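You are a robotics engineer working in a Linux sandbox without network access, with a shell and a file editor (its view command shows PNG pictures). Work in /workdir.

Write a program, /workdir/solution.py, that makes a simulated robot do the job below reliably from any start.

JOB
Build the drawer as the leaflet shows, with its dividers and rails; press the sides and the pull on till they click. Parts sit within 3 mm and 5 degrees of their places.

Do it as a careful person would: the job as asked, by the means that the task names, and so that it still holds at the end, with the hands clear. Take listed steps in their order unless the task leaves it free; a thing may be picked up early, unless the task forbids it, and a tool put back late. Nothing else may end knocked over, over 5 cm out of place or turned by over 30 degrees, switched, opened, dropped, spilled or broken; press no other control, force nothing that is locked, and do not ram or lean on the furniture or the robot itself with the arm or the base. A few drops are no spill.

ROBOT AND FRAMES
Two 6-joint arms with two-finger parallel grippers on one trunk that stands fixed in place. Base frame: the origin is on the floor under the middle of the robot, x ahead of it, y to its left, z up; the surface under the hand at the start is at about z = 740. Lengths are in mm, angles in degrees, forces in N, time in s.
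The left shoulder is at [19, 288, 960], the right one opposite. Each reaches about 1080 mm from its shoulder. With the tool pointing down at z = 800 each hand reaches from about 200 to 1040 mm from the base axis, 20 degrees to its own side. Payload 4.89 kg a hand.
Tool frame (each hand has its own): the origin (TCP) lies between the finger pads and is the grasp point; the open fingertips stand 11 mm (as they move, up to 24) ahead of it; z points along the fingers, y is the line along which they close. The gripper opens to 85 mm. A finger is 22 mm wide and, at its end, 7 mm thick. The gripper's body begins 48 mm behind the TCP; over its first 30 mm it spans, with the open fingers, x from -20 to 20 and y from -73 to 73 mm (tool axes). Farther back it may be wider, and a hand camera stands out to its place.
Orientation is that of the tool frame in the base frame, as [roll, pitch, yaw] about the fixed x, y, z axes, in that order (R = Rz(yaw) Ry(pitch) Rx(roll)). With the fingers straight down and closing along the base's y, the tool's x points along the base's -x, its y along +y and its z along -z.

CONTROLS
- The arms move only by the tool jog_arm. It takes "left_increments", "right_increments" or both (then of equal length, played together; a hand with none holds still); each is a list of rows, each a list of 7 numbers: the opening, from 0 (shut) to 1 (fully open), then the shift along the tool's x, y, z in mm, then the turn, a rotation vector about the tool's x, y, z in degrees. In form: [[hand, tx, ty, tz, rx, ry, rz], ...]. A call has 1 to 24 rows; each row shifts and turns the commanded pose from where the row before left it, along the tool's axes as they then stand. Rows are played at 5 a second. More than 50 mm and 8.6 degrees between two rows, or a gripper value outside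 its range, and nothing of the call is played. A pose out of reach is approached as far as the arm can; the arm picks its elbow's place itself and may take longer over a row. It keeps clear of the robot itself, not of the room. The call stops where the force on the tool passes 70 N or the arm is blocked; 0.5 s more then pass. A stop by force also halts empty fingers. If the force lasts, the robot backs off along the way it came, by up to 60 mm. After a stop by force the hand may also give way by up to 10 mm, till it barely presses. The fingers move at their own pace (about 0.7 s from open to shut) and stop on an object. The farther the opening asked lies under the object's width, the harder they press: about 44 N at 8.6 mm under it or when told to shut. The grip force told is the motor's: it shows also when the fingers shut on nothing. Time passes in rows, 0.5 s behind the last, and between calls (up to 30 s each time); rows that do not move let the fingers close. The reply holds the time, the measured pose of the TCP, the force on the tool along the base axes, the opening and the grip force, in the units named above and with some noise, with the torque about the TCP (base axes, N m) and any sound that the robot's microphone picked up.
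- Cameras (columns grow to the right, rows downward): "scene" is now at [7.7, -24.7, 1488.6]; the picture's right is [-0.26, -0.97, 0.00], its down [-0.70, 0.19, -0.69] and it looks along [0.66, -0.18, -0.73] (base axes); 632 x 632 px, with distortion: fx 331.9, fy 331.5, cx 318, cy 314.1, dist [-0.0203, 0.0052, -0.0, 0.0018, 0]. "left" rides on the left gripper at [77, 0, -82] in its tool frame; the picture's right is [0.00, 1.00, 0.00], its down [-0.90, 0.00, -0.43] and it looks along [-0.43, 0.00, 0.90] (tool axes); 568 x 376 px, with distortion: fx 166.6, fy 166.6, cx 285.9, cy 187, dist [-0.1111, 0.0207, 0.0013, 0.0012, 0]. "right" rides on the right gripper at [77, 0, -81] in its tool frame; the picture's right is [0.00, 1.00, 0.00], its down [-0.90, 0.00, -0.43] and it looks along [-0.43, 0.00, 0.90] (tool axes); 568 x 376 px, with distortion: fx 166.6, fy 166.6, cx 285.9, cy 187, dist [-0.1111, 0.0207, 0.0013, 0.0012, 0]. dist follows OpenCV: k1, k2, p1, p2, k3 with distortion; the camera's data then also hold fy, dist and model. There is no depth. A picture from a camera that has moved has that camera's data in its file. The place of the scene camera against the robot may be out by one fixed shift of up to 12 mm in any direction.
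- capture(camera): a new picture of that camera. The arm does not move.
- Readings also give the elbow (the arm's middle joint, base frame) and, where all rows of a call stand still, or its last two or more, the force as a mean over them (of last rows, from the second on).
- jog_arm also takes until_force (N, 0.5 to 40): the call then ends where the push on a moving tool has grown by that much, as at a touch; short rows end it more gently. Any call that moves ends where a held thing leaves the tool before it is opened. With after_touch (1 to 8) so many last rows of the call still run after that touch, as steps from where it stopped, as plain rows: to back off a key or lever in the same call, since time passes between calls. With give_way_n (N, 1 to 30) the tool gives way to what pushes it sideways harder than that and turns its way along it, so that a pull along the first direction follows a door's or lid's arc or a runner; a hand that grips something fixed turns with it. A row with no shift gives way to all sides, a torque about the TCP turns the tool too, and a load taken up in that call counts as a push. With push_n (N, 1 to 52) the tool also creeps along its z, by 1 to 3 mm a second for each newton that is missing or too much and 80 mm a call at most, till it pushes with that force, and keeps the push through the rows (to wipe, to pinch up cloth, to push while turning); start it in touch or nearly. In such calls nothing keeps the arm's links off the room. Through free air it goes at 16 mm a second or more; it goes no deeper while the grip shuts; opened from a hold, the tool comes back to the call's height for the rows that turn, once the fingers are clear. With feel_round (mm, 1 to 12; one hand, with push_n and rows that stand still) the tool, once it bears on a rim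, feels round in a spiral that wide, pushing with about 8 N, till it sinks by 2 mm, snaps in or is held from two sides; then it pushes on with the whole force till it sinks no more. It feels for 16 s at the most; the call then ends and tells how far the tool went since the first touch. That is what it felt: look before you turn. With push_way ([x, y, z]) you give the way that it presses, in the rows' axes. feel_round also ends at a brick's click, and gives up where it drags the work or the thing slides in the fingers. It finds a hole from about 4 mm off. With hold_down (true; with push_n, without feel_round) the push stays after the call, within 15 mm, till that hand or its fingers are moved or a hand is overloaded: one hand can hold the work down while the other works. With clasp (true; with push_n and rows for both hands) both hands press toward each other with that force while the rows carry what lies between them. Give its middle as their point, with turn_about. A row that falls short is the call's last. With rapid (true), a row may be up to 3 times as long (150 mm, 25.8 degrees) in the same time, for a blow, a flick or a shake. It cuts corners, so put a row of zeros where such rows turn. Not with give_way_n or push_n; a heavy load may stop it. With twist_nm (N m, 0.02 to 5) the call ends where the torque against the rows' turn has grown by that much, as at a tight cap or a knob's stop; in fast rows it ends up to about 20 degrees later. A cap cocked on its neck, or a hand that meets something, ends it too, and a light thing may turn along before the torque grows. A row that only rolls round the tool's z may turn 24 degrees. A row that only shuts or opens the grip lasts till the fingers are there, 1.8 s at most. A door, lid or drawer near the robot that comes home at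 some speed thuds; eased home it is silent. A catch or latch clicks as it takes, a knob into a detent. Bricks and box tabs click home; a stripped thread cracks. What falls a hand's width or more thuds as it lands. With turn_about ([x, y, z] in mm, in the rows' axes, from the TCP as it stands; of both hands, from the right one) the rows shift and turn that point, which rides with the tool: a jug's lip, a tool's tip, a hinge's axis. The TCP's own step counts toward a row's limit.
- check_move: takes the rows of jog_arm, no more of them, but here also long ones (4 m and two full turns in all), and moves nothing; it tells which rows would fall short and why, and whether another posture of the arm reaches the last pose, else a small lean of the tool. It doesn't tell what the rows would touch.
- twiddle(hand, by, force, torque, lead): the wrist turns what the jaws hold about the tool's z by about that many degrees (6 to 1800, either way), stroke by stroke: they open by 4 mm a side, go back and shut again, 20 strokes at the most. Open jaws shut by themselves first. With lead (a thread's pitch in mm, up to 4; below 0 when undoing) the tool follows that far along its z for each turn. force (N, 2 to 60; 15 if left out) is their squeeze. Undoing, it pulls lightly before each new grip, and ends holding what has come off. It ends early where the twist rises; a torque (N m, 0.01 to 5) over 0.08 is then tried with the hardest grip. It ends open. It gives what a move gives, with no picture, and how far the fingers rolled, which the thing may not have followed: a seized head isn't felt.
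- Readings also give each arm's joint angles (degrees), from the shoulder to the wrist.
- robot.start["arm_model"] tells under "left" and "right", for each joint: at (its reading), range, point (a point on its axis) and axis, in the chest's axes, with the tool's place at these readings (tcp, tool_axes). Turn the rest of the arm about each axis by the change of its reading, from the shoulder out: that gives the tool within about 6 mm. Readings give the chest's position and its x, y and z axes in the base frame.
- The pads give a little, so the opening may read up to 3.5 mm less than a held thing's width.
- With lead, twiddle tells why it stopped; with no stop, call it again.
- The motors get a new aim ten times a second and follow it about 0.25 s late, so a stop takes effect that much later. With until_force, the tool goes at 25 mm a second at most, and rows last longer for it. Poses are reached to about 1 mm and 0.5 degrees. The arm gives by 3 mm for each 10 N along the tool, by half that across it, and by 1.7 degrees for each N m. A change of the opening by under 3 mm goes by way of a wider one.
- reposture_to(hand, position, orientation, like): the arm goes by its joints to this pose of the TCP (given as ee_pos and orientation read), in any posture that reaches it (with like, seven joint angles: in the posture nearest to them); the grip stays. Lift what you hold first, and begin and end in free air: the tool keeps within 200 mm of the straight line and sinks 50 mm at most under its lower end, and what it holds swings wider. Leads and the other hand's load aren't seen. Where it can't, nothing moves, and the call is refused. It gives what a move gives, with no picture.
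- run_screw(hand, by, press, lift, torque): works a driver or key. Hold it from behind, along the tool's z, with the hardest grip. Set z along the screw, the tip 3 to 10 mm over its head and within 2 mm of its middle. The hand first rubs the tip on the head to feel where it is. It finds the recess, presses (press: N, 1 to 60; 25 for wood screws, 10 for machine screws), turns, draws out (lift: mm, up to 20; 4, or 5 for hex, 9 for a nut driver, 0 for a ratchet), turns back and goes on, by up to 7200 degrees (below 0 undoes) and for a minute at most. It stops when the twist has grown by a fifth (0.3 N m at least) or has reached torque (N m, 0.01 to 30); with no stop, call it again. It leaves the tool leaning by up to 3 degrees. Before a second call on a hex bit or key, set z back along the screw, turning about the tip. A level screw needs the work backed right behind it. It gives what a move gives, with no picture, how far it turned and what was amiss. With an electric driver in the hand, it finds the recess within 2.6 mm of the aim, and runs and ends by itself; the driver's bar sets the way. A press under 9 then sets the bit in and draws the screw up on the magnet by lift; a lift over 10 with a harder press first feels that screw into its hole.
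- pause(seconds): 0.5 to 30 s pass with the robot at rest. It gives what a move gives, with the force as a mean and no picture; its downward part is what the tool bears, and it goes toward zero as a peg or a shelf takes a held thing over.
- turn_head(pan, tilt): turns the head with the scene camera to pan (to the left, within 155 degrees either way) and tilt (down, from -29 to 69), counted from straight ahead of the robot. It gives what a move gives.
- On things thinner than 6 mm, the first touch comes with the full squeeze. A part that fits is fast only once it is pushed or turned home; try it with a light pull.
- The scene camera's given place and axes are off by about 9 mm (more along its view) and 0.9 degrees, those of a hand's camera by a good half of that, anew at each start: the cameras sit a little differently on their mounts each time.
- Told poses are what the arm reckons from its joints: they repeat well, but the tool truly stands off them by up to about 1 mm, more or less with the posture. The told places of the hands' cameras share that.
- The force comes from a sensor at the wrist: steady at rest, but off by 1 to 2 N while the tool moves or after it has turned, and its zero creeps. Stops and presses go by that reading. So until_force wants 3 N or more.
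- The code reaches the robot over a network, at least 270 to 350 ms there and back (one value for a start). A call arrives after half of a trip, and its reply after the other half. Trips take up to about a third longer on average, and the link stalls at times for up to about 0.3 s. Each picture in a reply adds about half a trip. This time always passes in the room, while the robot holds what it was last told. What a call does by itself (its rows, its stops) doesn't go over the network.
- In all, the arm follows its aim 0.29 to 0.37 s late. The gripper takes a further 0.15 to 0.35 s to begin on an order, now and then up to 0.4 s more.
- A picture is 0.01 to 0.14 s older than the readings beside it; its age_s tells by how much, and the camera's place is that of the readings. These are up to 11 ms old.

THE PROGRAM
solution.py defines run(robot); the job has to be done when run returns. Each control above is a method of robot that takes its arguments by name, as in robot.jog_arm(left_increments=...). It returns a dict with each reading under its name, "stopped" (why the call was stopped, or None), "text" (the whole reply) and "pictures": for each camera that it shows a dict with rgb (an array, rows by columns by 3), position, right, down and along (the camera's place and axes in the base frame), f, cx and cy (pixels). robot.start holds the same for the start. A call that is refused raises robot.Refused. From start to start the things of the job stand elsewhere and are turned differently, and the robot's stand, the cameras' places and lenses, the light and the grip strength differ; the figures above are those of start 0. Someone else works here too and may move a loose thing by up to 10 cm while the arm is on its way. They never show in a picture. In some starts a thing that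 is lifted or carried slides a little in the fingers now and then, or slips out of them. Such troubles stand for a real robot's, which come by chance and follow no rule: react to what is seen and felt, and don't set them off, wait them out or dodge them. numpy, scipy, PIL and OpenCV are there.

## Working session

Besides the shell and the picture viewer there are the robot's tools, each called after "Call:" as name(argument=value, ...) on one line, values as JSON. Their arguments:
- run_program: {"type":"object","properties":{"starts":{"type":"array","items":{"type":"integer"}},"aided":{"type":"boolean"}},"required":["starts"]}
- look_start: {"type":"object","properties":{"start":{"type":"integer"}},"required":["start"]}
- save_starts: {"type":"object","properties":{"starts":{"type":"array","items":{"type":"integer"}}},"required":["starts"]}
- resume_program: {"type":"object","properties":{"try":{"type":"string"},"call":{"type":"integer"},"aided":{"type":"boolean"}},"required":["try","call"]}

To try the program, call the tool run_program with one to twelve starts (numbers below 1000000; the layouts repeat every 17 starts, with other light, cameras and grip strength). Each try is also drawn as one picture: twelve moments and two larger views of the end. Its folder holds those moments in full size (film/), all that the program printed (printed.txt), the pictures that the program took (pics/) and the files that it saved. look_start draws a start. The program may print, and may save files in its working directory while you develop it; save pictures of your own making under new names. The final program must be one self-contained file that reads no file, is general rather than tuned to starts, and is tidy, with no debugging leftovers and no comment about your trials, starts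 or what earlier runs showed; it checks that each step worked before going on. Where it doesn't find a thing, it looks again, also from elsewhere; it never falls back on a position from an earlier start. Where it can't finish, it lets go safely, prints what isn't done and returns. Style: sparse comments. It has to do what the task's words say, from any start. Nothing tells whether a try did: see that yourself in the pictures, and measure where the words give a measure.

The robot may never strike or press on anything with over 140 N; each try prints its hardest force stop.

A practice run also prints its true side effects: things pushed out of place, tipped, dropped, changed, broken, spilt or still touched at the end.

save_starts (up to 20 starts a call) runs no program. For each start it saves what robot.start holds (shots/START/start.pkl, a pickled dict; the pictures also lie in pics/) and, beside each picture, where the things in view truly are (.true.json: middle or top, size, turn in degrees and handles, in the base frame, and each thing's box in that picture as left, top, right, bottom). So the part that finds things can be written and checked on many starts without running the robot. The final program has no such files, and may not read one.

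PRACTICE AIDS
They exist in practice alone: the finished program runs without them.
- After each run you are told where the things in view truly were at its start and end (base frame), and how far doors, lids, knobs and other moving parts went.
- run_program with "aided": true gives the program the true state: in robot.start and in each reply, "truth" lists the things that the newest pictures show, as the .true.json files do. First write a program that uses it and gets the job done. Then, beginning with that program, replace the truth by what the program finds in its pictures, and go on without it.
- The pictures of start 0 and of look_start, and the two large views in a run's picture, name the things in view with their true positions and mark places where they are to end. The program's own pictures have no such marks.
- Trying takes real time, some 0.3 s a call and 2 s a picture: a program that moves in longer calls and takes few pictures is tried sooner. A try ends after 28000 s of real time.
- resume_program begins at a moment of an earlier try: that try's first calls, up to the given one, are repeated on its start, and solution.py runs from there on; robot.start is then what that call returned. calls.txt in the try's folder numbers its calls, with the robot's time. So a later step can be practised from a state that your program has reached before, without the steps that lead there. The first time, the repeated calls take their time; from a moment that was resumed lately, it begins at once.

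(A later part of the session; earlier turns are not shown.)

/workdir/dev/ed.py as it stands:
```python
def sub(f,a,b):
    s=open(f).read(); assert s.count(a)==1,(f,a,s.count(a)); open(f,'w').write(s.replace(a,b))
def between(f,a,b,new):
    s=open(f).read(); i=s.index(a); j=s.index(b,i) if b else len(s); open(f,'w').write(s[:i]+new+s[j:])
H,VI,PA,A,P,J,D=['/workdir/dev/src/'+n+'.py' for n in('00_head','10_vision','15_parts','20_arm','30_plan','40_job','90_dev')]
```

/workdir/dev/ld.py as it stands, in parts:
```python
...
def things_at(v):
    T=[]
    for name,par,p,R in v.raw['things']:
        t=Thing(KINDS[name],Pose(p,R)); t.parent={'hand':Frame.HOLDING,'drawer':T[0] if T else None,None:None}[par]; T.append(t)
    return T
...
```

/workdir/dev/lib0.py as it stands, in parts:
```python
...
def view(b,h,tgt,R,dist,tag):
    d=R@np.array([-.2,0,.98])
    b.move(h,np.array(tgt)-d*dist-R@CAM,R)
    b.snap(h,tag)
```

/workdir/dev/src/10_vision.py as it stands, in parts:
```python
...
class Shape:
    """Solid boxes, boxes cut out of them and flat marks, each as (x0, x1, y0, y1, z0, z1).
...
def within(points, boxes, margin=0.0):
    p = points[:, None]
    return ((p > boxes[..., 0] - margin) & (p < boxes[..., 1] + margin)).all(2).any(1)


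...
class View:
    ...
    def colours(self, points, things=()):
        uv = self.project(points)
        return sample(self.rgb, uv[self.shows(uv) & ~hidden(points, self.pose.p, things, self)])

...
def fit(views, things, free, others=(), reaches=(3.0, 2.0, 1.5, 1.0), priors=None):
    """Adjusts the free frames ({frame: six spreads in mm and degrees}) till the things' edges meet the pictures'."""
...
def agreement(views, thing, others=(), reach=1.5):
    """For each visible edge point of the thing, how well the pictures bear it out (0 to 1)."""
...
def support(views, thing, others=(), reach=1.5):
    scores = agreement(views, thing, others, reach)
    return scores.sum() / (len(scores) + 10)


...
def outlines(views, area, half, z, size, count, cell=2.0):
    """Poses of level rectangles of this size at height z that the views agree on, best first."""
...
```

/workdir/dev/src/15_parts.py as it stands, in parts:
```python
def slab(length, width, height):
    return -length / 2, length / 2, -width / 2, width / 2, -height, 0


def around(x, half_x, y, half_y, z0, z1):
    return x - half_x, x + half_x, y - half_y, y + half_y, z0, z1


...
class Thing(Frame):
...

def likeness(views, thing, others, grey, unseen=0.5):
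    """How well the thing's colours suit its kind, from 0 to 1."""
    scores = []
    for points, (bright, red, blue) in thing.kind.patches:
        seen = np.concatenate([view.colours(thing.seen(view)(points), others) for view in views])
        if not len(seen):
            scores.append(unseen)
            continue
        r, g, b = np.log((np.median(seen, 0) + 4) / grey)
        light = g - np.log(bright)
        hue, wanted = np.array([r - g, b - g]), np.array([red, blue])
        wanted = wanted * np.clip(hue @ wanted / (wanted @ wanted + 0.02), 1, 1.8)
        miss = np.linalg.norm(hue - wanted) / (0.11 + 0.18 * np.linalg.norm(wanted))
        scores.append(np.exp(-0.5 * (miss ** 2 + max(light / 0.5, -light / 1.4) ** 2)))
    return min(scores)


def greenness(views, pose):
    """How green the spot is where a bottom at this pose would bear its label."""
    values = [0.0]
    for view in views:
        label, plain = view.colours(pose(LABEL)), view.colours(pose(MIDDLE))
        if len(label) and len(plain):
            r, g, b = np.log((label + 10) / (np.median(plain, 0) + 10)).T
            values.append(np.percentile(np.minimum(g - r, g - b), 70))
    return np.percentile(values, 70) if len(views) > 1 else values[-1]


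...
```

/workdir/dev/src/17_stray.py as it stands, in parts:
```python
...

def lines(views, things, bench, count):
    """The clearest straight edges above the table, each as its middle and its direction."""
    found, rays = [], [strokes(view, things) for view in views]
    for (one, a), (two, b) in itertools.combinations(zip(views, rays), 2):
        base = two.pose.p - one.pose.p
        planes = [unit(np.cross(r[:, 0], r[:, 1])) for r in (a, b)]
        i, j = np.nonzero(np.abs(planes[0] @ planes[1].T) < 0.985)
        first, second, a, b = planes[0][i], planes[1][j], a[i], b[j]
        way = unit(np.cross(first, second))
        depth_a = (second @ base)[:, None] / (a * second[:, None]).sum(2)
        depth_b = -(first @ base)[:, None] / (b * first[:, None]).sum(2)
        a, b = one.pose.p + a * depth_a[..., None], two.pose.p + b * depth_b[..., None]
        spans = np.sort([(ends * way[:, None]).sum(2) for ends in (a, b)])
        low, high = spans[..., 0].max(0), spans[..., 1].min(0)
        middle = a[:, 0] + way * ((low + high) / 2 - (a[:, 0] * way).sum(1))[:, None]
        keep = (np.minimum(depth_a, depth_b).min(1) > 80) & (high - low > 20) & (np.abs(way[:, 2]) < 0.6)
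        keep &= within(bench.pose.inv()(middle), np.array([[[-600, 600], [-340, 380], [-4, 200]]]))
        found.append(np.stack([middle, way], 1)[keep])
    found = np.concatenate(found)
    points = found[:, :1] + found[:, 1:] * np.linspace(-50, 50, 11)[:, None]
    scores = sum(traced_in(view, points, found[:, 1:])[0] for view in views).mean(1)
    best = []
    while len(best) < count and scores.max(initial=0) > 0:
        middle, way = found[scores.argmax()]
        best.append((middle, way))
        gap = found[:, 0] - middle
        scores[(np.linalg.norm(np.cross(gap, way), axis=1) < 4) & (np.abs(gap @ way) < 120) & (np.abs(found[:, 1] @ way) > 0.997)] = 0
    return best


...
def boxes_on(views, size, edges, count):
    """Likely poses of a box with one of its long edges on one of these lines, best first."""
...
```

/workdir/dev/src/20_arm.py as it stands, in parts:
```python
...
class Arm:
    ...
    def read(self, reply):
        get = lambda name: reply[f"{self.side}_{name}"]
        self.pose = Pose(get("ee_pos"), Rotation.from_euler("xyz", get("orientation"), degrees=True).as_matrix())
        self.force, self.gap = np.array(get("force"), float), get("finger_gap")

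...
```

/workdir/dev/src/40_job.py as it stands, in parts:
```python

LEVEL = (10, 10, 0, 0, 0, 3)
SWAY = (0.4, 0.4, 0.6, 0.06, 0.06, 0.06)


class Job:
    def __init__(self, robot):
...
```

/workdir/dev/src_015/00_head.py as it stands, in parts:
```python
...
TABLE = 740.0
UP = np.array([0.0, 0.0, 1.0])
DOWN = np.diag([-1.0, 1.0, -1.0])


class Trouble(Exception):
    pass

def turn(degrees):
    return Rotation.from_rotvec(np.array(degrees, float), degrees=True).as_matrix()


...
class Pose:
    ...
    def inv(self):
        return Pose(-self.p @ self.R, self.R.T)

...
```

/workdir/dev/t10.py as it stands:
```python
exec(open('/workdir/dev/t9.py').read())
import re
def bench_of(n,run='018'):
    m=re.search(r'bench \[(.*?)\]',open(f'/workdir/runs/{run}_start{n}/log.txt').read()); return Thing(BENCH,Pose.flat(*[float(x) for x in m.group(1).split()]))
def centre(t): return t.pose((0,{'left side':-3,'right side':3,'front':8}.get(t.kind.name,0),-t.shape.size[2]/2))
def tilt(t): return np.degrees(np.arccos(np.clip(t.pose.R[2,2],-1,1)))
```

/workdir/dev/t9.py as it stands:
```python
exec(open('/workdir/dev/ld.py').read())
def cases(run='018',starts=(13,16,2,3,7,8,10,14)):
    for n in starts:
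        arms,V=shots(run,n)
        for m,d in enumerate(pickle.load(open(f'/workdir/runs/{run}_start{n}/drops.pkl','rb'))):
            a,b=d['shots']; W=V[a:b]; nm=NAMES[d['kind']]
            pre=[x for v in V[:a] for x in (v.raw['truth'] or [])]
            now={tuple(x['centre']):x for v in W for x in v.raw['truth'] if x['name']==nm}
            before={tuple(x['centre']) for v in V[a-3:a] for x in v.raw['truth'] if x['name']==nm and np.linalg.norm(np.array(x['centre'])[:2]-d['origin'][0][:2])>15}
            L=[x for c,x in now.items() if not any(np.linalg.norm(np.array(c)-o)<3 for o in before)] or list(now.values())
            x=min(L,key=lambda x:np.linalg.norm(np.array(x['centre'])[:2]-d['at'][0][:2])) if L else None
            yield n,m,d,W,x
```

```bash
cd /workdir; python3 - <<'E'
exec(open('/workdir/dev/ed.py').read())
S='/workdir/dev/src/17_stray.py'
sub(S,'def lines(views, things, bench, count):\n    """The clearest straight edges above the table,','def lines(views, things, area, half, count):\n    """The clearest straight edges above an area of the table,')
sub(S,"keep &= within(bench.pose.inv()(middle), np.array([[[-600, 600], [-340, 380], [-4, 200]]]))","keep &= within(area.inv()(middle), np.reshape(around(0, half[0], 0, half[1], -4, 200), (1, 3, 2)))")
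open(S,'a').write('''

def skin(size):
    """Points just off the long faces of a box."""
    across = [(s * 0.52, z) for s in (1, -1) for z in (-0.3, 0, 0.3)] + [(0, 0.52), (0, -0.52)]
    across = across if size[2] > size[1] else [pair[::-1] for pair in across]
    return np.array([(x, y, z - 0.5) for x in np.linspace(-0.42, 0.42, 9) for y, z in across]) * size


def stray(kind, views, area, half, known, grey, guesses=()):
    """The thing of this kind that the views show in the area, however it lies. The first guess is its last pose."""
    size, found = kind.shape.size, []
    poses = [*guesses, *boxes_on(views, size, lines(views, known, area, half, 100), 24)]
    poses += [pose for z in kind.tops for pose in outlines(views, area, half, z, size, 4)]
    box, body = Shape([slab(*size)]), [(skin(size), kind.patches[0][1])]

    def rating(thing):
        points = thing.pose(box.points)
        inside = max(within(other.pose.inv()(points), other.shape.boxes[:1], 1).mean() for other in known)
        drift = np.linalg.norm((thing.pose.p - guesses[0].p)[:2]) if guesses else 0
        possible = points[:, 2].min() > TABLE - 4 and inside < 0.2
        return possible * support(views, thing, known) * likeness(views, thing, known, grey, body) ** 0.3 - drift / 3000

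    for pose in poses:
        thing = Thing(kind, pose)
        thing.shape = box
        if likeness(views, thing, known, grey, body) > 0.05:
            fit(views, [thing], {thing: ANYHOW}, known, (3, 2, 1.2))
            found.append((rating(thing), thing.local))
    middle, best = Pose((0, 0, -size[2] / 2)), []
    for score, pose in sorted(found, key=lambda pair: -pair[0])[:3]:
        ways = [Thing(kind, pose * middle * Pose(R=turn(half_turn)) * middle.inv()) for half_turn in np.diag([180] * 3)]
        ways.append(Thing(kind, pose))
        for thing in ways:
            fit(views, [thing], {thing: ANYHOW}, known, (2, 1.2))
        best.append(max(ways, key=lambda thing: (agreement(views, thing, known) - 0.3).sum() + 8 * thing.pose.R[2, 2]
                        + (20 * np.sign(thing.pose.R[:, 0] @ guesses[0].R[:, 0]) if guesses else 0)))
    thing = max(best, key=rating, default=None)
    return thing if thing and rating(thing) > 0.35 else None
''')
between(PA,'def likeness','def greenness','''def likeness(views, thing, others, grey, patches=None):
    """How well the thing's colours suit its kind, from 0 to 1."""
    scores = []
    for points, (bright, red, blue) in patches or thing.kind.patches:
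        seen = np.concatenate([view.colours(thing.seen(view)(points), [thing, *others]) for view in views])
        if not len(seen):
            scores.append(0.5)
            continue
        colour = np.median(seen, 0) + 4
        r, g, b = np.log(colour / grey)
        light = g - np.log(bright)
        hue, wanted = np.array([r - g, b - g]), np.array([red, blue])
        wanted = wanted * np.clip(hue @ wanted / (wanted @ wanted + 0.02), 1, 1.8)
        miss = np.linalg.norm(hue - wanted) / (0.09 + 0.18 * np.linalg.norm(wanted) + 2.5 / colour[1])
        scores.append(np.exp(-0.5 * (miss ** 2 + max(light / 0.5, -light / 1.4) ** 2)))
    return min(scores)


''')
sub(J,'''

LEVEL = (10, 10, 0, 0, 0, 3)
SWAY = (0.4, 0.4, 0.6, 0.06, 0.06, 0.06)
''','')
sub(H,'''DOWN = np.diag([-1.0, 1.0, -1.0])
''','''DOWN = np.diag([-1.0, 1.0, -1.0])
LEVEL = (10, 10, 0, 0, 0, 3)
ANYHOW = (6, 3, 3, 4, 2, 2)
SWAY = (0.4, 0.4, 0.6, 0.06, 0.06, 0.06)
''')
E
cat > dev/t12.py <<'E'
exec(open('/workdir/dev/t10.py').read())
OUT=[]
for n,m,d,W,x in cases(starts=eval(sys.argv[1])):
    if not x or x['centre'][2]<700: continue
    t0=time.time(); kind=KINDS[d['kind']]; K=things_at(W[0]); spot=Pose((*d['at'][0][:2],740),bench_of(n).pose.R)
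    t=stray(kind,W,spot,(230,230),K,d['grey'],[Pose(*d['at'])])
    e=np.linalg.norm(centre(t)-x['centre']) if t else 999
    OUT.append((n,m,t and (t.pose.p,t.pose.R)))
    if e>4 or abs(tilt(t)-x['tilt'])>5: print(n,m,kind.name,'tilt',x['tilt'],t and 'got %d err %.0f s%.2f'%(tilt(t),e,support(W,t,K)),'%.0fs'%(time.time()-t0),flush=True)
pickle.dump(OUT,open('/tmp/s%s.pkl'%sys.argv[2],'wb')); print(len(OUT),'cases')
E
(OMP_NUM_THREADS=1 python3 dev/t12.py "(13,16,2,3)" a > /tmp/a.txt 2>&1 & OMP_NUM_THREADS=1 python3 dev/t12.py "(7,8,10,14)" b > /tmp/b.txt 2>&1; wait); cat /tmp/a.txt /tmp/b.txt
```

```text
Still running in the background as job /tmp/bash_jobs.1000/54ec5bb01dc8 (pid 5366).
```

```bash
cd /workdir; cat /tmp/bash_jobs.1000/54ec5bb01dc8/rc; cat /tmp/a.txt /tmp/b.txt; pgrep -fa t12
```

```text
0
13 6 long divider tilt 0 got 0 err 46 s0.66 14s
13 9 pull tilt 180 got 1 err 0 s0.55 11s
2 0 left side tilt 0 got 11 err 7 s0.42 24s
2 1 right side tilt 0 got 95 err 247 s0.55 22s
2 3 cross divider tilt 80 got 0 err 105 s0.66 21s
2 7 rail tilt 0 got 21 err 2 s0.80 11s
2 8 rail tilt 20 None 9s
3 6 long divider tilt 0 got 0 err 115 s0.68 16s
3 9 rail tilt 0 got 5 err 1 s0.80 11s
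3 10 pull tilt 152 got 32 err 2 s0.64 9s
40 cases
7 1 right side tilt 7 None 22s
7 4 cross divider tilt 0 got 0 err 47 s0.65 17s
7 8 rail tilt 90 got 101 err 10 s0.66 17s
8 9 pull tilt 180 got 0 err 2 s0.64 10s
10 0 left side tilt 62 None 19s
10 9 rail tilt 0 got 162 err 3 s0.80 9s
14 1 right side tilt 63 got 72 err 6 s0.53 15s
14 4 cross divider tilt 0 got 109 err 186 s0.74 15s
14 5 long divider tilt 25 got 70 err 197 s0.63 14s
14 8 rail tilt 90 got 80 err 2 s0.79 9s
14 9 pull tilt 180 got 3 err 16 s0.59 9s
41 cases
```

```bash
cd /workdir; ls dev dev/src; wc -l dev/src/*; cat dev/mk.sh; cat dev/ed.py; cat dev/src/00_head.py dev/src/10_vision.py
```

```text
dev:
cal0.py
cam.py
e1.py
e2.py
ed.py
ex1.py
ex2.py
ld.py
lg.sh
lib0.py
m1.py
mk.sh
src
src_015
t1.py
t10.py
t11.py
t12.py
t2.py
t3.py
t4.py
t5.py
t6.py
t7.py
t8.py
t9.py
trace.py
v0.py

dev/src:
00_head.py
10_vision.py
15_parts.py
17_stray.py
20_arm.py
30_plan.py
40_job.py
90_dev.py
   69 dev/src/00_head.py
  268 dev/src/10_vision.py
  161 dev/src/15_parts.py
  131 dev/src/17_stray.py
  193 dev/src/20_arm.py
   95 dev/src/30_plan.py
  325 dev/src/40_job.py
   76 dev/src/90_dev.py
 1318 total
cd /workdir
if [ "$1" = final ]; then cat dev/src/[0-8]*.py > solution.py; else cat dev/src/[0-9]*.py > solution.py; fi
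python3 -m py_compile solution.py && wc -l solution.py
def sub(f,a,b):
    s=open(f).read(); assert s.count(a)==1,(f,a,s.count(a)); open(f,'w').write(s.replace(a,b))
def between(f,a,b,new):
    s=open(f).read(); i=s.index(a); j=s.index(b,i) if b else len(s); open(f,'w').write(s[:i]+new+s[j:])
H,VI,PA,A,P,J,D=['/workdir/dev/src/'+n+'.py' for n in('00_head','10_vision','15_parts','20_arm','30_plan','40_job','90_dev')]
"""Builds the drawer of the leaflet: sides, back, dividers, front, rails, pull."""
import functools
import itertools
import re
from dataclasses import dataclass

import cv2
import numpy as np
from scipy.spatial.transform import Rotation

TABLE = 740.0
UP = np.array([0.0, 0.0, 1.0])
DOWN = np.diag([-1.0, 1.0, -1.0])
LEVEL = (10, 10, 0, 0, 0, 3)
ANYHOW = (6, 3, 3, 4, 2, 2)
SWAY = (0.4, 0.4, 0.6, 0.06, 0.06, 0.06)


class Trouble(Exception):
    pass


def turn(degrees):
    return Rotation.from_rotvec(np.array(degrees, float), degrees=True).as_matrix()


def turn_of(matrix):
    return Rotation.from_matrix(matrix).as_rotvec(degrees=True)


def wrap(degrees):
    return (degrees + 180.0) % 360.0 - 180.0


def unit(v):
    return v / np.linalg.norm(v, axis=-1, keepdims=True)


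class Pose:
    def __init__(self, p=(0, 0, 0), R=np.eye(3)):
        self.p, self.R = np.array(p, float), R

    @staticmethod
    def flat(x, y, z, yaw):
        return Pose((x, y, z), turn((0, 0, yaw)))

    def __mul__(self, other):
        return Pose(self(other.p), self.R @ other.R)

    def __call__(self, points):
        return np.asarray(points, float) @ self.R.T + self.p

    def inv(self):
        return Pose(-self.p @ self.R, self.R.T)

    def shifted(self, by):
        return Pose(self.p + by, self.R)

    def raised(self, by):
        return self.shifted(UP * by)

    def toward(self, other, share):
        return Pose(self.p + share * (other.p - self.p), self.R @ turn(share * turn_of(self.R.T @ other.R)))

    @property
    def yaw(self):
        return float(np.degrees(np.arctan2(self.R[1, 0], self.R[0, 0])))




class Frame:
    """A pose that a fit may adjust, given in its parent: the room (None), a frame, or one of a view's two hands."""
    LOOKING, HOLDING = "hand", "holder"

    def __init__(self, local, parent=None):
        self.local, self.parent = local, parent

    def chain(self, view=None):
        parent = getattr(view, self.parent) if isinstance(self.parent, str) else self.parent
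        links = parent.chain(view) if parent else []
        return links + [(self, links[-1][1] * self.local if links else self.local)]

    def seen(self, view=None):
        return self.chain(view)[-1][1]

    @property
    def pose(self):
        return self.seen()


class Shape:
    """Solid boxes, boxes cut out of them and flat marks, each as (x0, x1, y0, y1, z0, z1).

    The origin is the middle of the top face of the first box, x runs along its length."""

    def __init__(self, solids, cuts=(), marks=()):
        self.boxes = np.sort(np.array(solids, float).reshape(-1, 3, 2))
        self.size = np.diff(self.boxes[0]).ravel()
        cuts = np.sort(np.array(cuts, float).reshape(-1, 3, 2))
        marks = np.sort(np.array(marks, float).reshape(-1, 3, 2))
        samples = []
        for box in [*self.boxes, *cuts, *marks]:
            for axis in range(3):
                length = box[axis, 1] - box[axis, 0]
                if length < 3:
                    continue
                margin = min(3.0, length * 0.4)
                spots = np.linspace(box[axis, 0] + margin, box[axis, 1] - margin, int(np.clip(length / 4, 3, 40)))
                i, j = (axis + 1) % 3, (axis + 2) % 3
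                for a, b in itertools.product(set(box[i]), set(box[j])):
                    rows = np.zeros((len(spots), 4, 3))
                    rows[:, 0, axis], rows[:, 0, i], rows[:, 0, j] = spots, a, b
                    rows[:, 1, axis] = min(2.0, length * 0.2)
                    rows[:, 2, i], rows[:, 3, j] = box[i].sum() - 2 * a, box[j].sum() - 2 * b
                    samples.append(rows)
        samples = np.concatenate(samples)
        filled = lambda p: within(p, self.boxes) & ~within(p, cuts)
        a, b = (0.05 * np.sign(samples[:, k]) for k in (2, 3))
        quarters = sum(filled(samples[:, 0] + s * a + t * b).astype(int) for s in (1, -1) for t in (1, -1))
        samples = samples[(quarters % 2 == 1) | ~a.any(1) | ~b.any(1)]
        self.points, self.tangents, self.faces = samples[:, 0], samples[:, 1], samples[:, 2:]


def within(points, boxes, margin=0.0):
    p = points[:, None]
    return ((p > boxes[..., 0] - margin) & (p < boxes[..., 1] + margin)).all(2).any(1)


def hidden(points, eye, things, view):
    """Tells for each point whether one of the things lies between it and the eye."""
    result = np.zeros(len(points), bool)
    for thing in things:
        back = thing.seen(view).inv()
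        start = back(eye)
        rays = back(points) - start
        rays[np.abs(rays) < 1e-9] = 1e-9
        cuts = (thing.shape.boxes + [0.15, -0.15] - start[:, None]) / rays[:, None, :, None]
        enter, leave = cuts.min(3).max(2), cuts.max(3).min(2)
        result |= ((enter < leave) & (enter < 1) & (leave > 0)).any(1)
    return result


def sample(image, uv, method=cv2.INTER_LINEAR):
    flat = uv.reshape(-1, 2).astype("f4")
    padded = np.resize(flat, (-(-len(flat) // 1024) or 1, 1024, 2))
    values = cv2.remap(image, padded, None, method, borderMode=cv2.BORDER_REPLICATE)
    return values.reshape(-1, *image.shape[2:])[:len(flat)].reshape(uv.shape[:-1] + image.shape[2:])


def doubled(image):
    gx, gy = (cv2.Sobel(image, cv2.CV_32F, *order, scale=0.125) for order in ((1, 0), (0, 1)))
    xx, yy, xy = (cv2.transform(a * b, np.ones((1, 3))) for a, b in ((gx, gx), (gy, gy), (gx, gy)))
    return np.stack([xx - yy, 2 * xy], -1) / (cv2.dilate(xx + yy, np.ones((3, 3))) + 0.002)[..., None]


class View:
    def __init__(self, picture, arm=None):
        told = told_pose(picture)
        self.hand = self.holder = Frame(told * arm.mount.inv() if arm else told)
        self.tool = self.hand.local
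        self.camera = arm.camera if arm else self.hand
        self.gap = arm.gap if arm else None
        self.focus = np.array([picture["f"], picture["fy"]])
        self.centre = np.array([picture["cx"], picture["cy"]])
        self.dist = picture["dist"]
        self.screens = []
        self.rgb = cv2.GaussianBlur(picture["rgb"].astype("f4"), (0, 0), 0.6)
        self.log = np.log(self.rgb + 25)

    @property
    def pose(self):
        return self.camera.seen(self)

    def grain(self):
        """The picture's edges as double-angle vectors."""
        return cv2.GaussianBlur(doubled(self.log), (0, 0), 0.9)

    def project(self, points):
        c = self.pose.inv()(points)
        depth = np.maximum(c[..., 2], 0.4 * np.linalg.norm(c, axis=-1) + 1e-6)
        x, y = c[..., 0] / depth, c[..., 1] / depth
        k1, k2, p1, p2, k3 = self.dist
        r = x * x + y * y
        s = 1 + r * (k1 + r * (k2 + r * k3))
        bent = np.stack([x * s + 2 * p1 * x * y + p2 * (r + 2 * x * x),
                         y * s + p1 * (r + 2 * y * y) + 2 * p2 * x * y], -1)
        return np.where((depth > c[..., 2])[..., None], -99.0, bent * self.focus + self.centre)

    def shows(self, uv):
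        height, width = self.rgb.shape[:2]
        u, v = uv[..., 0], uv[..., 1]
        inside = (u > 3) & (u < width - 4) & (v > 3) & (v < height - 4)
        if self.gap is None:
            return inside
        off, low = np.abs(u - self.centre[0]), v - self.centre[1] - 10
        fingers = (low > 0) & (off < 0.75 * self.gap + 32 + 1.45 * low)
        between = (off < 0.74 * self.gap - 8) & (low < 98)
        return inside & (between | ~fingers)

    def colours(self, points, things=()):
        uv = self.project(points)
        return sample(self.rgb, uv[self.shows(uv) & ~hidden(points, self.pose.p, things, self)])

    def outline(self, thing, things):
        """The thing's edge points that this view can tell apart, with their pixels and normals."""
        pose, shape, eye = thing.seen(self), thing.shape, self.pose.p
        points, tangents = pose(shape.points), shape.tangents @ pose.R.T
        uv = self.project(points)
        along = self.project(points + tangents) - uv
        normals = unit(along[:, ::-1] * [1, -1] + 1e-9)
        keep = self.shows(uv) & (np.linalg.norm(along, axis=1) > 0.25)
        for face, other in ((0, 1), (1, 0)):
            across = shape.faces[:, face] @ pose.R.T
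            width = np.abs(((self.project(points + across / 20) - uv) * normals).sum(1)) * 20
            facing = ((shape.faces[:, other] @ pose.R.T) * (eye - points)).sum(1) < 0
            keep &= ~(facing & (width < 2.0))
        keep[keep] = ~hidden(points[keep], eye, {thing, *things, *self.screens}, self)
        return points[keep], uv[keep], along[keep], normals[keep]

    def edges(self, uv, along, normals, reach):
        """Offset (pixels) and clearness of the likeliest edge across each point."""
        steps = np.arange(-np.ceil(reach) - 1, np.ceil(reach) + 1.1, 0.5)
        line = uv[:, None] + steps[:, None] * normals[:, None]
        profile = sum(sample(self.rgb, line + k * along[:, None], cv2.INTER_CUBIC) for k in (-1, 0, 1)) / 3
        slope = np.linalg.norm(profile[:, 2:] - profile[:, :-2], axis=2)
        before, peak, after = slope[:, :-2], slope[:, 1:-1], slope[:, 2:]
        offsets = steps[2:-2] + 0.25 * (before - after) / np.minimum(before - 2 * peak + after, -1e-6)
        noise = 3.0 + 0.03 * profile[:, 2:-2].mean(2) + 0.2 * slope.max(1, keepdims=True)
        clear = np.where((peak >= before) & (peak > after), peak ** 2 / (peak ** 2 + noise ** 2), 0.0)
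        best = np.arange(len(uv)), np.argmax(clear / (1 + (1.5 * offsets / reach) ** 2), 1)
        return np.clip(offsets[best], -9, 9), clear[best]


def told_pose(picture):
    axes = np.stack([picture[name] for name in ("right", "down", "along")], 1)
    return Pose(picture["position"], Rotation.from_matrix(axes).as_matrix())


def fit(views, things, free, others=(), reaches=(3.0, 2.0, 1.5, 1.0), priors=None):
    """Adjusts the free frames ({frame: six spreads in mm and degrees}) till the things' edges meet the pictures'."""
    frames = list(free)
    priors = {frame: (priors or {}).get(frame, frame.local) for frame in frames}
    stiffness = np.concatenate([1 / np.maximum(free[frame], 1e-3) ** 2 for frame in frames])
    for reach in reaches:
        found = []
        for view, thing in itertools.product(views, things):
            points, uv, along, normals = view.outline(thing, [*things, *others])
            if len(points):
                offsets, clear = view.edges(uv, along, normals, reach)
                found.append((view, thing, thing.seen(view).inv()(points), uv + offsets[:, None] * normals, normals, clear))
        for _ in range(3):
            drift = [priors[frame].inv() * frame.local for frame in frames]
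            matrix = np.diag(stiffness)
            vector = -stiffness * np.concatenate([np.r_[d.p, turn_of(d.R)] for d in drift])
            for view, thing, local, edge, normals, clear in found:
                points = thing.seen(view)(local)
                moved = view.project(points[:, None] + np.vstack([np.zeros(3), 0.1 * np.eye(3)]))
                across = ((moved - edge[:, None]) * normals[:, None]).sum(2)
                miss, slope = across[:, 0], (across[:, 1:] - across[:, :1]) / 0.1
                rows = np.zeros((len(points), 6 * len(frames)))
                for sign, links in ((1, thing.chain(view)), (-1, view.camera.chain(view))):
                    for frame, pose in links:
                        if frame in free:
                            k = 6 * frames.index(frame)
                            rows[:, k:k + 3] += sign * slope @ pose.R
                            rows[:, k + 3:k + 6] += sign * np.radians(np.cross(points - pose.p, slope)) @ pose.R
                weight = clear / (1 + (2.0 * miss / reach) ** 2) ** 2
                matrix += rows.T @ (rows * weight[:, None])
                vector -= rows.T @ (weight * miss)
            for frame, step in zip(frames, np.linalg.solve(matrix, vector).reshape(-1, 6)):
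                frame.local = frame.local * Pose(step[:3], turn(step[3:]))


def agreement(views, thing, others=(), reach=1.5):
    """For each visible edge point of the thing, how well the pictures bear it out (0 to 1)."""
    scores = [np.zeros(0)]
    for view in views:
        points, uv, along, normals = view.outline(thing, others)
        if len(points):
            offsets, clear = view.edges(uv, along, normals, reach)
            scores.append(clear * np.exp(-1.75 * (offsets / reach) ** 2))
    return np.concatenate(scores)


def support(views, thing, others=(), reach=1.5):
    scores = agreement(views, thing, others, reach)
    return scores.sum() / (len(scores) + 10)


def overall(views, things, others=()):
    scores = np.concatenate([agreement(views, thing, [*things, *others]) for thing in things])
    return scores.sum() / (len(scores) + 10)


def edge_field(views, frame, xs, ys):
    """The edges that the views show on a plane, as double-angle vectors averaged over the views."""
    coarse = frame(np.stack([*np.meshgrid(xs[::4], ys[::4]), np.zeros((len(ys[::4]), len(xs[::4])))], -1))
    index = np.stack(np.meshgrid(np.arange(len(xs)), np.arange(len(ys))), -1).astype("f4") / 4
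    spread = lambda values: cv2.remap(values.astype("f4"), index, None, cv2.INTER_LINEAR, borderMode=cv2.BORDER_REPLICATE)
    field, total = 0.0, 0.0
    for view in views:
        uv = view.project(coarse)
        shown = cv2.erode(view.shows(uv).astype("u1"), np.ones((3, 3)))
        weight = spread(shown * np.maximum(unit(view.pose.p - coarse)[..., 2], 0) ** 3)
        flat = cv2.remap(view.log, spread(uv), None, cv2.INTER_CUBIC)
        field = field + weight * (doubled(flat) @ (1, 1j))
        total = total + weight
    return field / (total + 0.15 * total.max() + 1e-6)


def outlines(views, area, half, z, size, count, cell=2.0):
    """Poses of level rectangles of this size at height z that the views agree on, best first."""
    xs, ys = (np.arange(-h, h + 1, cell) for h in half)
    frame = Pose((*area.p[:2], z), area.R)
    field = edge_field(views, frame, xs, ys)
    best, best_yaw = np.full(field.shape, -1.0), np.zeros(field.shape)
    radius = int(np.hypot(size[0], size[1]) / 2 / cell) + 2
    x, y = np.meshgrid(*[np.arange(-radius, radius + 1, dtype="f4") * cell] * 2)
    for yaw in np.linspace(0, np.pi, int(1.6 * radius), endpoint=False):
        a = np.abs(x * np.cos(yaw) + y * np.sin(yaw)) - size[0] / 2
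        b = np.abs(y * np.cos(yaw) - x * np.sin(yaw)) - size[1] / 2
        flanks, ends = np.maximum(1 - np.abs(b) / cell, 0) * (a < 0), np.maximum(1 - np.abs(a) / cell, 0) * (b < 0)
        kernel = 0.25 * ends / ends.sum() - 0.75 * flanks / flanks.sum()
        score = cv2.filter2D((field * np.exp(-2j * yaw)).real.astype("f4"), -1, kernel.astype("f4"),
                             borderType=cv2.BORDER_CONSTANT)
        best_yaw[score > best] = yaw
        best = np.maximum(best, score)
    poses, grid = [], np.stack([*np.meshgrid(xs, ys), np.zeros(field.shape)], -1)
    for _ in range(count):
        row, column = np.unravel_index(best.argmax(), best.shape)
        local = Pose.flat(xs[column], ys[row], 0, np.degrees(best_yaw[row, column]))
        poses.append(frame * local)
        near = np.abs(local.inv()(grid))
        best[(near[..., 0] < 0.15 * size[0]) & (near[..., 1] < 6 + 0.15 * size[1])] = -1
    return poses
```

```bash
cd /workdir; cat dev/src/15_parts.py dev/src/17_stray.py
```

```text
def slab(length, width, height):
    return -length / 2, length / 2, -width / 2, width / 2, -height, 0


def around(x, half_x, y, half_y, z0, z1):
    return x - half_x, x + half_x, y - half_y, y + half_y, z0, z1


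def row(xs, y=0.0, z=0.0):
    return np.array([(x, y, z) for x in xs], float)


def side_shape(inward):
    grooves = ((112.7, 13.0), (32.8, 9.0), (-51.2, 9.0), (-112.2, 5.0))
    ribs = [around(x + s * (width + 3) / 2, 1.5, inward * 9.8, 2.8, -75, -0.3) for x, width in grooves for s in (1, -1)]
    return Shape([slab(250, 14, 75), *ribs], marks=[around(-87.6, 15.3, 0, 6, 0, 0)])


def front_shape():
    brackets = [box for s in (1, -1) for box in (
        (s * 105.5, s * 120.3, 21.0, 24.6, -119.3, -44), (s * 85, s * 105.5, 9, 10.7, -109.5, -44),
        (s * 105.5, s * 108.5, 9, 21.0, -109.5, -44), around(s * 100, 8.6, 13.8, 4.8, -37.3, -19.7))]
    return Shape([slab(300, 18, 134), *brackets], [around(x, 5.6, 13.8, 4.8, -34, -19.7) for x in (-100, 100)])


@dataclass(eq=False)
class Kind:
    """patches: points, each set with its colour against the bottom's grey (brightness, redness, blueness).
    mark: how far from the middle the first edge across the top lies. slack: how far off centre it may be held."""
    name: str
    shape: Shape
    patches: list
    mark: float = 0.0
    slack: float = 0.0
    either_way: bool = False
    flat: bool = False

    @property
    def tops(self):
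        return [TABLE + self.shape.size[2] + floor for floor in ((0,) if self.flat else (RACK_FLOOR, 0))]


RACK_FLOOR = 9.0
MIDDLE = row((-60, -25, 0, 25, 60))
STEEL, BLUE = (0.58, 0, 0.04), (0.62, -0.18, 0.13)
BENCH = Kind("table", Shape([slab(1200, 680, 25)]), [])
BOTTOM = Kind("bottom", Shape([slab(270, 250, 16), *(around(x, 2, y, 8, 0, 12) for x in (-128, 128) for y in (-88, 70))]),
              [], flat=True)
LABEL = np.concatenate([row(range(-30, 31, 10), y) for y in (-110, -104, -98)])
LEFT = Kind("left side", side_shape(-1), [(MIDDLE, STEEL), (row((-97, -78)), (0.38, 1.0, 0.05))], 60, 20)
RIGHT = Kind("right side", side_shape(1), [(MIDDLE, STEEL), (row((-97, -78)), (0.62, -0.31, 0.41))], 60, 20)
BACK = Kind("back", Shape([slab(241, 12, 100)], [around(x, 5.5, -3, 3, -14, 0) for x in (-100, 100)]),
            [(MIDDLE, (1.27, 0, 0))], 120.5, 40)
CROSS = Kind("cross divider", Shape([slab(241, 8, 60)], [around(x, 4.5, 0, 4, -30, 0) for x in (-40, 40)]),
             [(MIDDLE, (0.81, 0.24, -0.37))], 120.5, 70, either_way=True)
LONG = Kind("long divider", Shape([slab(228, 8, 60)], [around(x, 4.5, 0, 4, -60, -30) for x in (-42, 42)]),
            [(MIDDLE, (1.05, 0.08, -0.17))], 114, 70, either_way=True)
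FRONT = Kind("front", front_shape(), [(MIDDLE, (0.97, 0.07, -0.09))], 108, 20)
RAIL = Kind("rail", Shape([slab(237, 10, 18)]),
            [(MIDDLE, (0.73, 0, 0)), (MIDDLE + (0, 16, -18), BLUE), (MIDDLE + (0, -16, -18), BLUE)], 118.5, 50,
            either_way=True, flat=True)
PULL = Kind("pull", Shape([slab(120, 46, 19)]), [(row((-40, 0, 40)), (0.2, 0.05, 0))], 60, 0, flat=True)
HAND = Kind("hand", Shape([around(0, 45, 0, 45, -300, -80), around(0, 20, 0, 66, -88, -40), around(0, 19, 0, 42, -40, -15),
                           around(0, 12, 0, 26, -15, 24), around(83, 17, 0, 17, -114, -80)]), [])
PARTS = FRONT, BACK, LEFT, RIGHT, CROSS, LONG, PULL, RAIL
HALF_TURN = Pose.flat(0, 0, 0, 180)


@dataclass(eq=False)
class Step:
    """place: from the middle of the bottom's top, y toward the back. entries: heights above it where the part may catch."""
    kind: Kind
    place: Pose
    entries: tuple
    clicks: bool = False


LEAFLET = [
    Step(LEFT, Pose.flat(-128, 0, 75, 90), (12,), True),
    Step(RIGHT, Pose.flat(128, 0, 75, 90), (12,), True),
    Step(BACK, Pose.flat(0, 112.7, 100, 0), (75,)),
    Step(CROSS, Pose.flat(0, 32.8, 60, 0), (75,)),
    Step(CROSS, Pose.flat(0, -51.2, 60, 0), (75,)),
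    Step(LONG, Pose.flat(-40, -9.2, 60, 90), (100, 60, 30)),
    Step(LONG, Pose.flat(40, -9.2, 60, 90), (100, 60, 30)),
    Step(FRONT, Pose.flat(0, -135, 119.3, 0), (89, 73)),
    Step(RAIL, Pose.flat(-100, -6.5, 104, 90), (33, 14)),
    Step(RAIL, Pose.flat(100, -6.5, 104, 90), (33, 14)),
    Step(PULL, Pose.flat(0, -146.2, 121.8, 0), (16.5,), True),
]


class Thing(Frame):
    def __init__(self, kind, local, parent=None):
        super().__init__(local, parent)
        self.kind, self.shape = kind, kind.shape


def likeness(views, thing, others, grey, patches=None):
    """How well the thing's colours suit its kind, from 0 to 1."""
    scores = []
    for points, (bright, red, blue) in patches or thing.kind.patches:
        seen = np.concatenate([view.colours(thing.seen(view)(points), [thing, *others]) for view in views])
        if not len(seen):
            scores.append(0.5)
            continue
        colour = np.median(seen, 0) + 4
        r, g, b = np.log(colour / grey)
        light = g - np.log(bright)
        hue, wanted = np.array([r - g, b - g]), np.array([red, blue])
        wanted = wanted * np.clip(hue @ wanted / (wanted @ wanted + 0.02), 1, 1.8)
        miss = np.linalg.norm(hue - wanted) / (0.09 + 0.18 * np.linalg.norm(wanted) + 2.5 / colour[1])
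        scores.append(np.exp(-0.5 * (miss ** 2 + max(light / 0.5, -light / 1.4) ** 2)))
    return min(scores)


def greenness(views, pose):
    """How green the spot is where a bottom at this pose would bear its label."""
    values = [0.0]
    for view in views:
        label, plain = view.colours(pose(LABEL)), view.colours(pose(MIDDLE))
        if len(label) and len(plain):
            r, g, b = np.log((label + 10) / (np.median(plain, 0) + 10)).T
            values.append(np.percentile(np.minimum(g - r, g - b), 70))
    return np.percentile(values, 70) if len(views) > 1 else values[-1]


def misfit(thing, local):
    """How far the thing's ends are from where they would be at this pose."""
    ends = row((-0.5, 0.5)) * thing.shape.size
    return np.linalg.norm(thing.local(ends) - local(ends), axis=1).max()


def overlap(thing, others, margin=1.0):
    """Tells whether the thing's footprint runs into another's."""
    for a, b in [pair for other in others for pair in ((thing, other), (other, thing))]:
        points = (b.pose.inv() * a.pose)(a.shape.points)
        if (np.abs(points[:, :2]) < b.shape.size[:2] / 2 - margin).all(1).any():
            return True
    return False


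def find(kind, count, views, area, half, known, grey):
    """The things of this kind that the views show in the area, apart from the known ones."""
    found = []
    for z in kind.tops:
        for pose in outlines(views, area, half, z, kind.shape.size, 6 + 2 * count):
            ways = [Thing(kind, pose * Pose.flat(0, 0, 0, yaw)) for yaw in ((0,) if kind.either_way else (0, 180))]
            ways = [thing for thing in ways if not overlap(thing, known) and likeness(views, thing, known, grey) > 0.15]
            for thing in ways:
                fit(views, [thing], {thing: (5, 5, 0, 0, 0, 2)}, known, reaches=(2.0, 1.2))
            if ways:
                thing = max(ways, key=lambda thing: (agreement(views, thing, known) - 0.3).sum())
                found.append((support(views, thing, known) * likeness(views, thing, known, grey) ** 0.3, thing))
    things = []
    for score, thing in sorted(found, key=lambda pair: -pair[0]):
        if score > 0.33 and len(things) < count and not overlap(thing, things):
            things.append(thing)
    return things


def strokes(view, things):
    """The straight edges in a picture that none of the things accounts for, each as the rays to its two ends."""
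    grey = np.clip((view.log.mean(2) - 3.2) * 104, 0, 255).astype("u1")
    ends = cv2.createLineSegmentDetector(scale=1.0, quant=1.2).detect(grey)[0].reshape(-1, 2, 2).astype(float)
    ends = ends[(np.linalg.norm(ends[:, 1] - ends[:, 0], axis=1) > 12) & view.shows(ends.mean(1))]
    known = np.zeros(grey.shape, "u1")
    for thing in things:
        for u, v in view.outline(thing, things)[1].round().astype(int):
            cv2.circle(known, (u, v), 2, 1, -1)
    ends = ends[sample(known, np.linspace(ends[:, 0], ends[:, 1], 12), cv2.INTER_NEAREST).mean(0) < 0.7]
    lens = np.array([[view.focus[0], 0, view.centre[0]], [0, view.focus[1], view.centre[1]], [0, 0, 1]])
    flat = cv2.undistortPointsIter(ends.reshape(-1, 1, 2), lens, np.array(view.dist), None, None, (cv2.TERM_CRITERIA_COUNT, 30, 0))
    return unit(np.insert(flat.reshape(-1, 2, 2), 2, 1.0, axis=2)) @ view.pose.R.T


def traced_in(view, points, tangents):
    """How clearly the view shows an edge running along each tangent (-1 to 1), and where it can tell."""
    uv = view.project(points)
    t = unit(view.project(points + tangents) - uv + 1e-9)
    grain, shown = sample(view.grain, uv), view.shows(uv)
    return shown * (grain[..., 0] * (t[..., 1] ** 2 - t[..., 0] ** 2) - 2 * grain[..., 1] * t[..., 0] * t[..., 1]), shown


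def lines(views, things, area, half, count):
    """The clearest straight edges above an area of the table, each as its middle and its direction."""
    found, rays = [], [strokes(view, things) for view in views]
    for (one, a), (two, b) in itertools.combinations(zip(views, rays), 2):
        base = two.pose.p - one.pose.p
        planes = [unit(np.cross(r[:, 0], r[:, 1])) for r in (a, b)]
        i, j = np.nonzero(np.abs(planes[0] @ planes[1].T) < 0.985)
        first, second, a, b = planes[0][i], planes[1][j], a[i], b[j]
        way = unit(np.cross(first, second))
        depth_a = (second @ base)[:, None] / (a * second[:, None]).sum(2)
        depth_b = -(first @ base)[:, None] / (b * first[:, None]).sum(2)
        a, b = one.pose.p + a * depth_a[..., None], two.pose.p + b * depth_b[..., None]
        spans = np.sort([(ends * way[:, None]).sum(2) for ends in (a, b)])
        low, high = spans[..., 0].max(0), spans[..., 1].min(0)
        middle = a[:, 0] + way * ((low + high) / 2 - (a[:, 0] * way).sum(1))[:, None]
        keep = (np.minimum(depth_a, depth_b).min(1) > 80) & (high - low > 20) & (np.abs(way[:, 2]) < 0.6)
        keep &= within(area.inv()(middle), np.reshape(around(0, half[0], 0, half[1], -4, 200), (1, 3, 2)))
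        found.append(np.stack([middle, way], 1)[keep])
    found = np.concatenate(found)
    points = found[:, :1] + found[:, 1:] * np.linspace(-50, 50, 11)[:, None]
    scores = sum(traced_in(view, points, found[:, 1:])[0] for view in views).mean(1)
    best = []
    while len(best) < count and scores.max(initial=0) > 0:
        middle, way = found[scores.argmax()]
        best.append((middle, way))
        gap = found[:, 0] - middle
        scores[(np.linalg.norm(np.cross(gap, way), axis=1) < 4) & (np.abs(gap @ way) < 120) & (np.abs(found[:, 1] @ way) > 0.997)] = 0
    return best


def screen(views, size, middles, axes):
    """A quick rating of many poses of a plain box: edges along its outline and none across its broad face."""
    box = Shape([slab(*size)])
    local, tangents, faces = box.points[::5] + (0, 0, size[2] / 2), box.tangents[::5], box.faces[::5]
    face = np.array([(x, 0, z) for x in np.linspace(-0.4, 0.4, 6) for z in (-0.25, 0.0, 0.25)]) * size
    place = lambda vectors: np.einsum("nij,mj->nmi", axes, vectors, optimize=True)
    points, ways, inside = place(local) + middles[:, None], place(tangents), place(face) + middles[:, None]
    total = weight = across = 0.0
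    for view in views:
        eye = np.einsum("nij,ni->nj", axes, view.pose.p - middles)[:, None] - local
        facing = ((eye[:, :, None] * faces).sum(3) < 0).any(2)
        clear, shown = traced_in(view, points, ways)
        total, weight = total + (clear * facing).sum(1), weight + (shown * facing).sum(1)
        across = across + np.linalg.norm(sample(view.grain, view.project(inside)), axis=2).mean(1) / len(views)
    return total / (weight + 20) - 0.3 * across * (size[2] > 30)


def boxes_on(views, size, edges, count):
    """Likely poses of a box with one of its long edges on one of these lines, best first."""
    middles, axes = [], []
    rolls = np.array([turn((roll, 0, 0)) for roll in range(0, 360, 8)])
    for (middle, way), side in itertools.product(edges, (0.5, -0.5)):
        across = unit(np.cross(UP, way))
        axes.append(np.stack([way, across, np.cross(way, across)], 1) @ rolls)
        middles.append(middle + axes[-1] @ (0, side * size[1], -size[2] / 2))
    middles, axes = np.concatenate(middles), np.concatenate(axes)
    keep = middles[:, 2] - np.abs(axes[:, 2, 1:]) @ size[1:] / 2 > TABLE - 6
    for shifts, kept in (((-0.3, 0, 0.3), 300), (np.arange(-0.24, 0.25, 0.02), count)):
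        middles, axes = middles[keep], axes[keep]
        scores = np.array([screen(views, size, middles + axes[..., 0] * shift * size[0], axes) for shift in shifts])
        middles = middles + axes[..., 0] * np.array(shifts)[scores.argmax(0), None] * size[0]
        keep = np.argsort(-scores.max(0))[:300]
    poses = []
    for pose in (Pose(middles[k], axes[k]) for k in keep):
        if len(poses) < count and not any(np.linalg.norm(pose.p - other.p) < 7 for other in poses):
            poses.append(pose)
    return [pose * Pose((0, 0, size[2] / 2)) for pose in poses]


def skin(size):
    """Points just off the long faces of a box."""
    across = [(s * 0.52, z) for s in (1, -1) for z in (-0.3, 0, 0.3)] + [(0, 0.52), (0, -0.52)]
    across = across if size[2] > size[1] else [pair[::-1] for pair in across]
    return np.array([(x, y, z - 0.5) for x in np.linspace(-0.42, 0.42, 9) for y, z in across]) * size


def stray(kind, views, area, half, known, grey, guesses=()):
    """The thing of this kind that the views show in the area, however it lies. The first guess is its last pose."""
    size, found = kind.shape.size, []
    poses = [*guesses, *boxes_on(views, size, lines(views, known, area, half, 100), 24)]
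    poses += [pose for z in kind.tops for pose in outlines(views, area, half, z, size, 4)]
    box, body = Shape([slab(*size)]), [(skin(size), kind.patches[0][1])]

    def rating(thing):
        points = thing.pose(box.points)
        inside = max(within(other.pose.inv()(points), other.shape.boxes[:1], 1).mean() for other in known)
        drift = np.linalg.norm((thing.pose.p - guesses[0].p)[:2]) if guesses else 0
        possible = points[:, 2].min() > TABLE - 4 and inside < 0.2
        return possible * support(views, thing, known) * likeness(views, thing, known, grey, body) ** 0.3 - drift / 3000

    for pose in poses:
        thing = Thing(kind, pose)
        thing.shape = box
        if likeness(views, thing, known, grey, body) > 0.05:
            fit(views, [thing], {thing: ANYHOW}, known, (3, 2, 1.2))
            found.append((rating(thing), thing.local))
    middle, best = Pose((0, 0, -size[2] / 2)), []
    for score, pose in sorted(found, key=lambda pair: -pair[0])[:3]:
        ways = [Thing(kind, pose * middle * Pose(R=turn(half_turn)) * middle.inv()) for half_turn in np.diag([180] * 3)]
        ways.append(Thing(kind, pose))
        for thing in ways:
            fit(views, [thing], {thing: ANYHOW}, known, (2, 1.2))
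        best.append(max(ways, key=lambda thing: (agreement(views, thing, known) - 0.3).sum() + 8 * thing.pose.R[2, 2]
                        + (20 * np.sign(thing.pose.R[:, 0] @ guesses[0].R[:, 0]) if guesses else 0)))
    thing = max(best, key=rating, default=None)
    return thing if thing and rating(thing) > 0.35 else None
```

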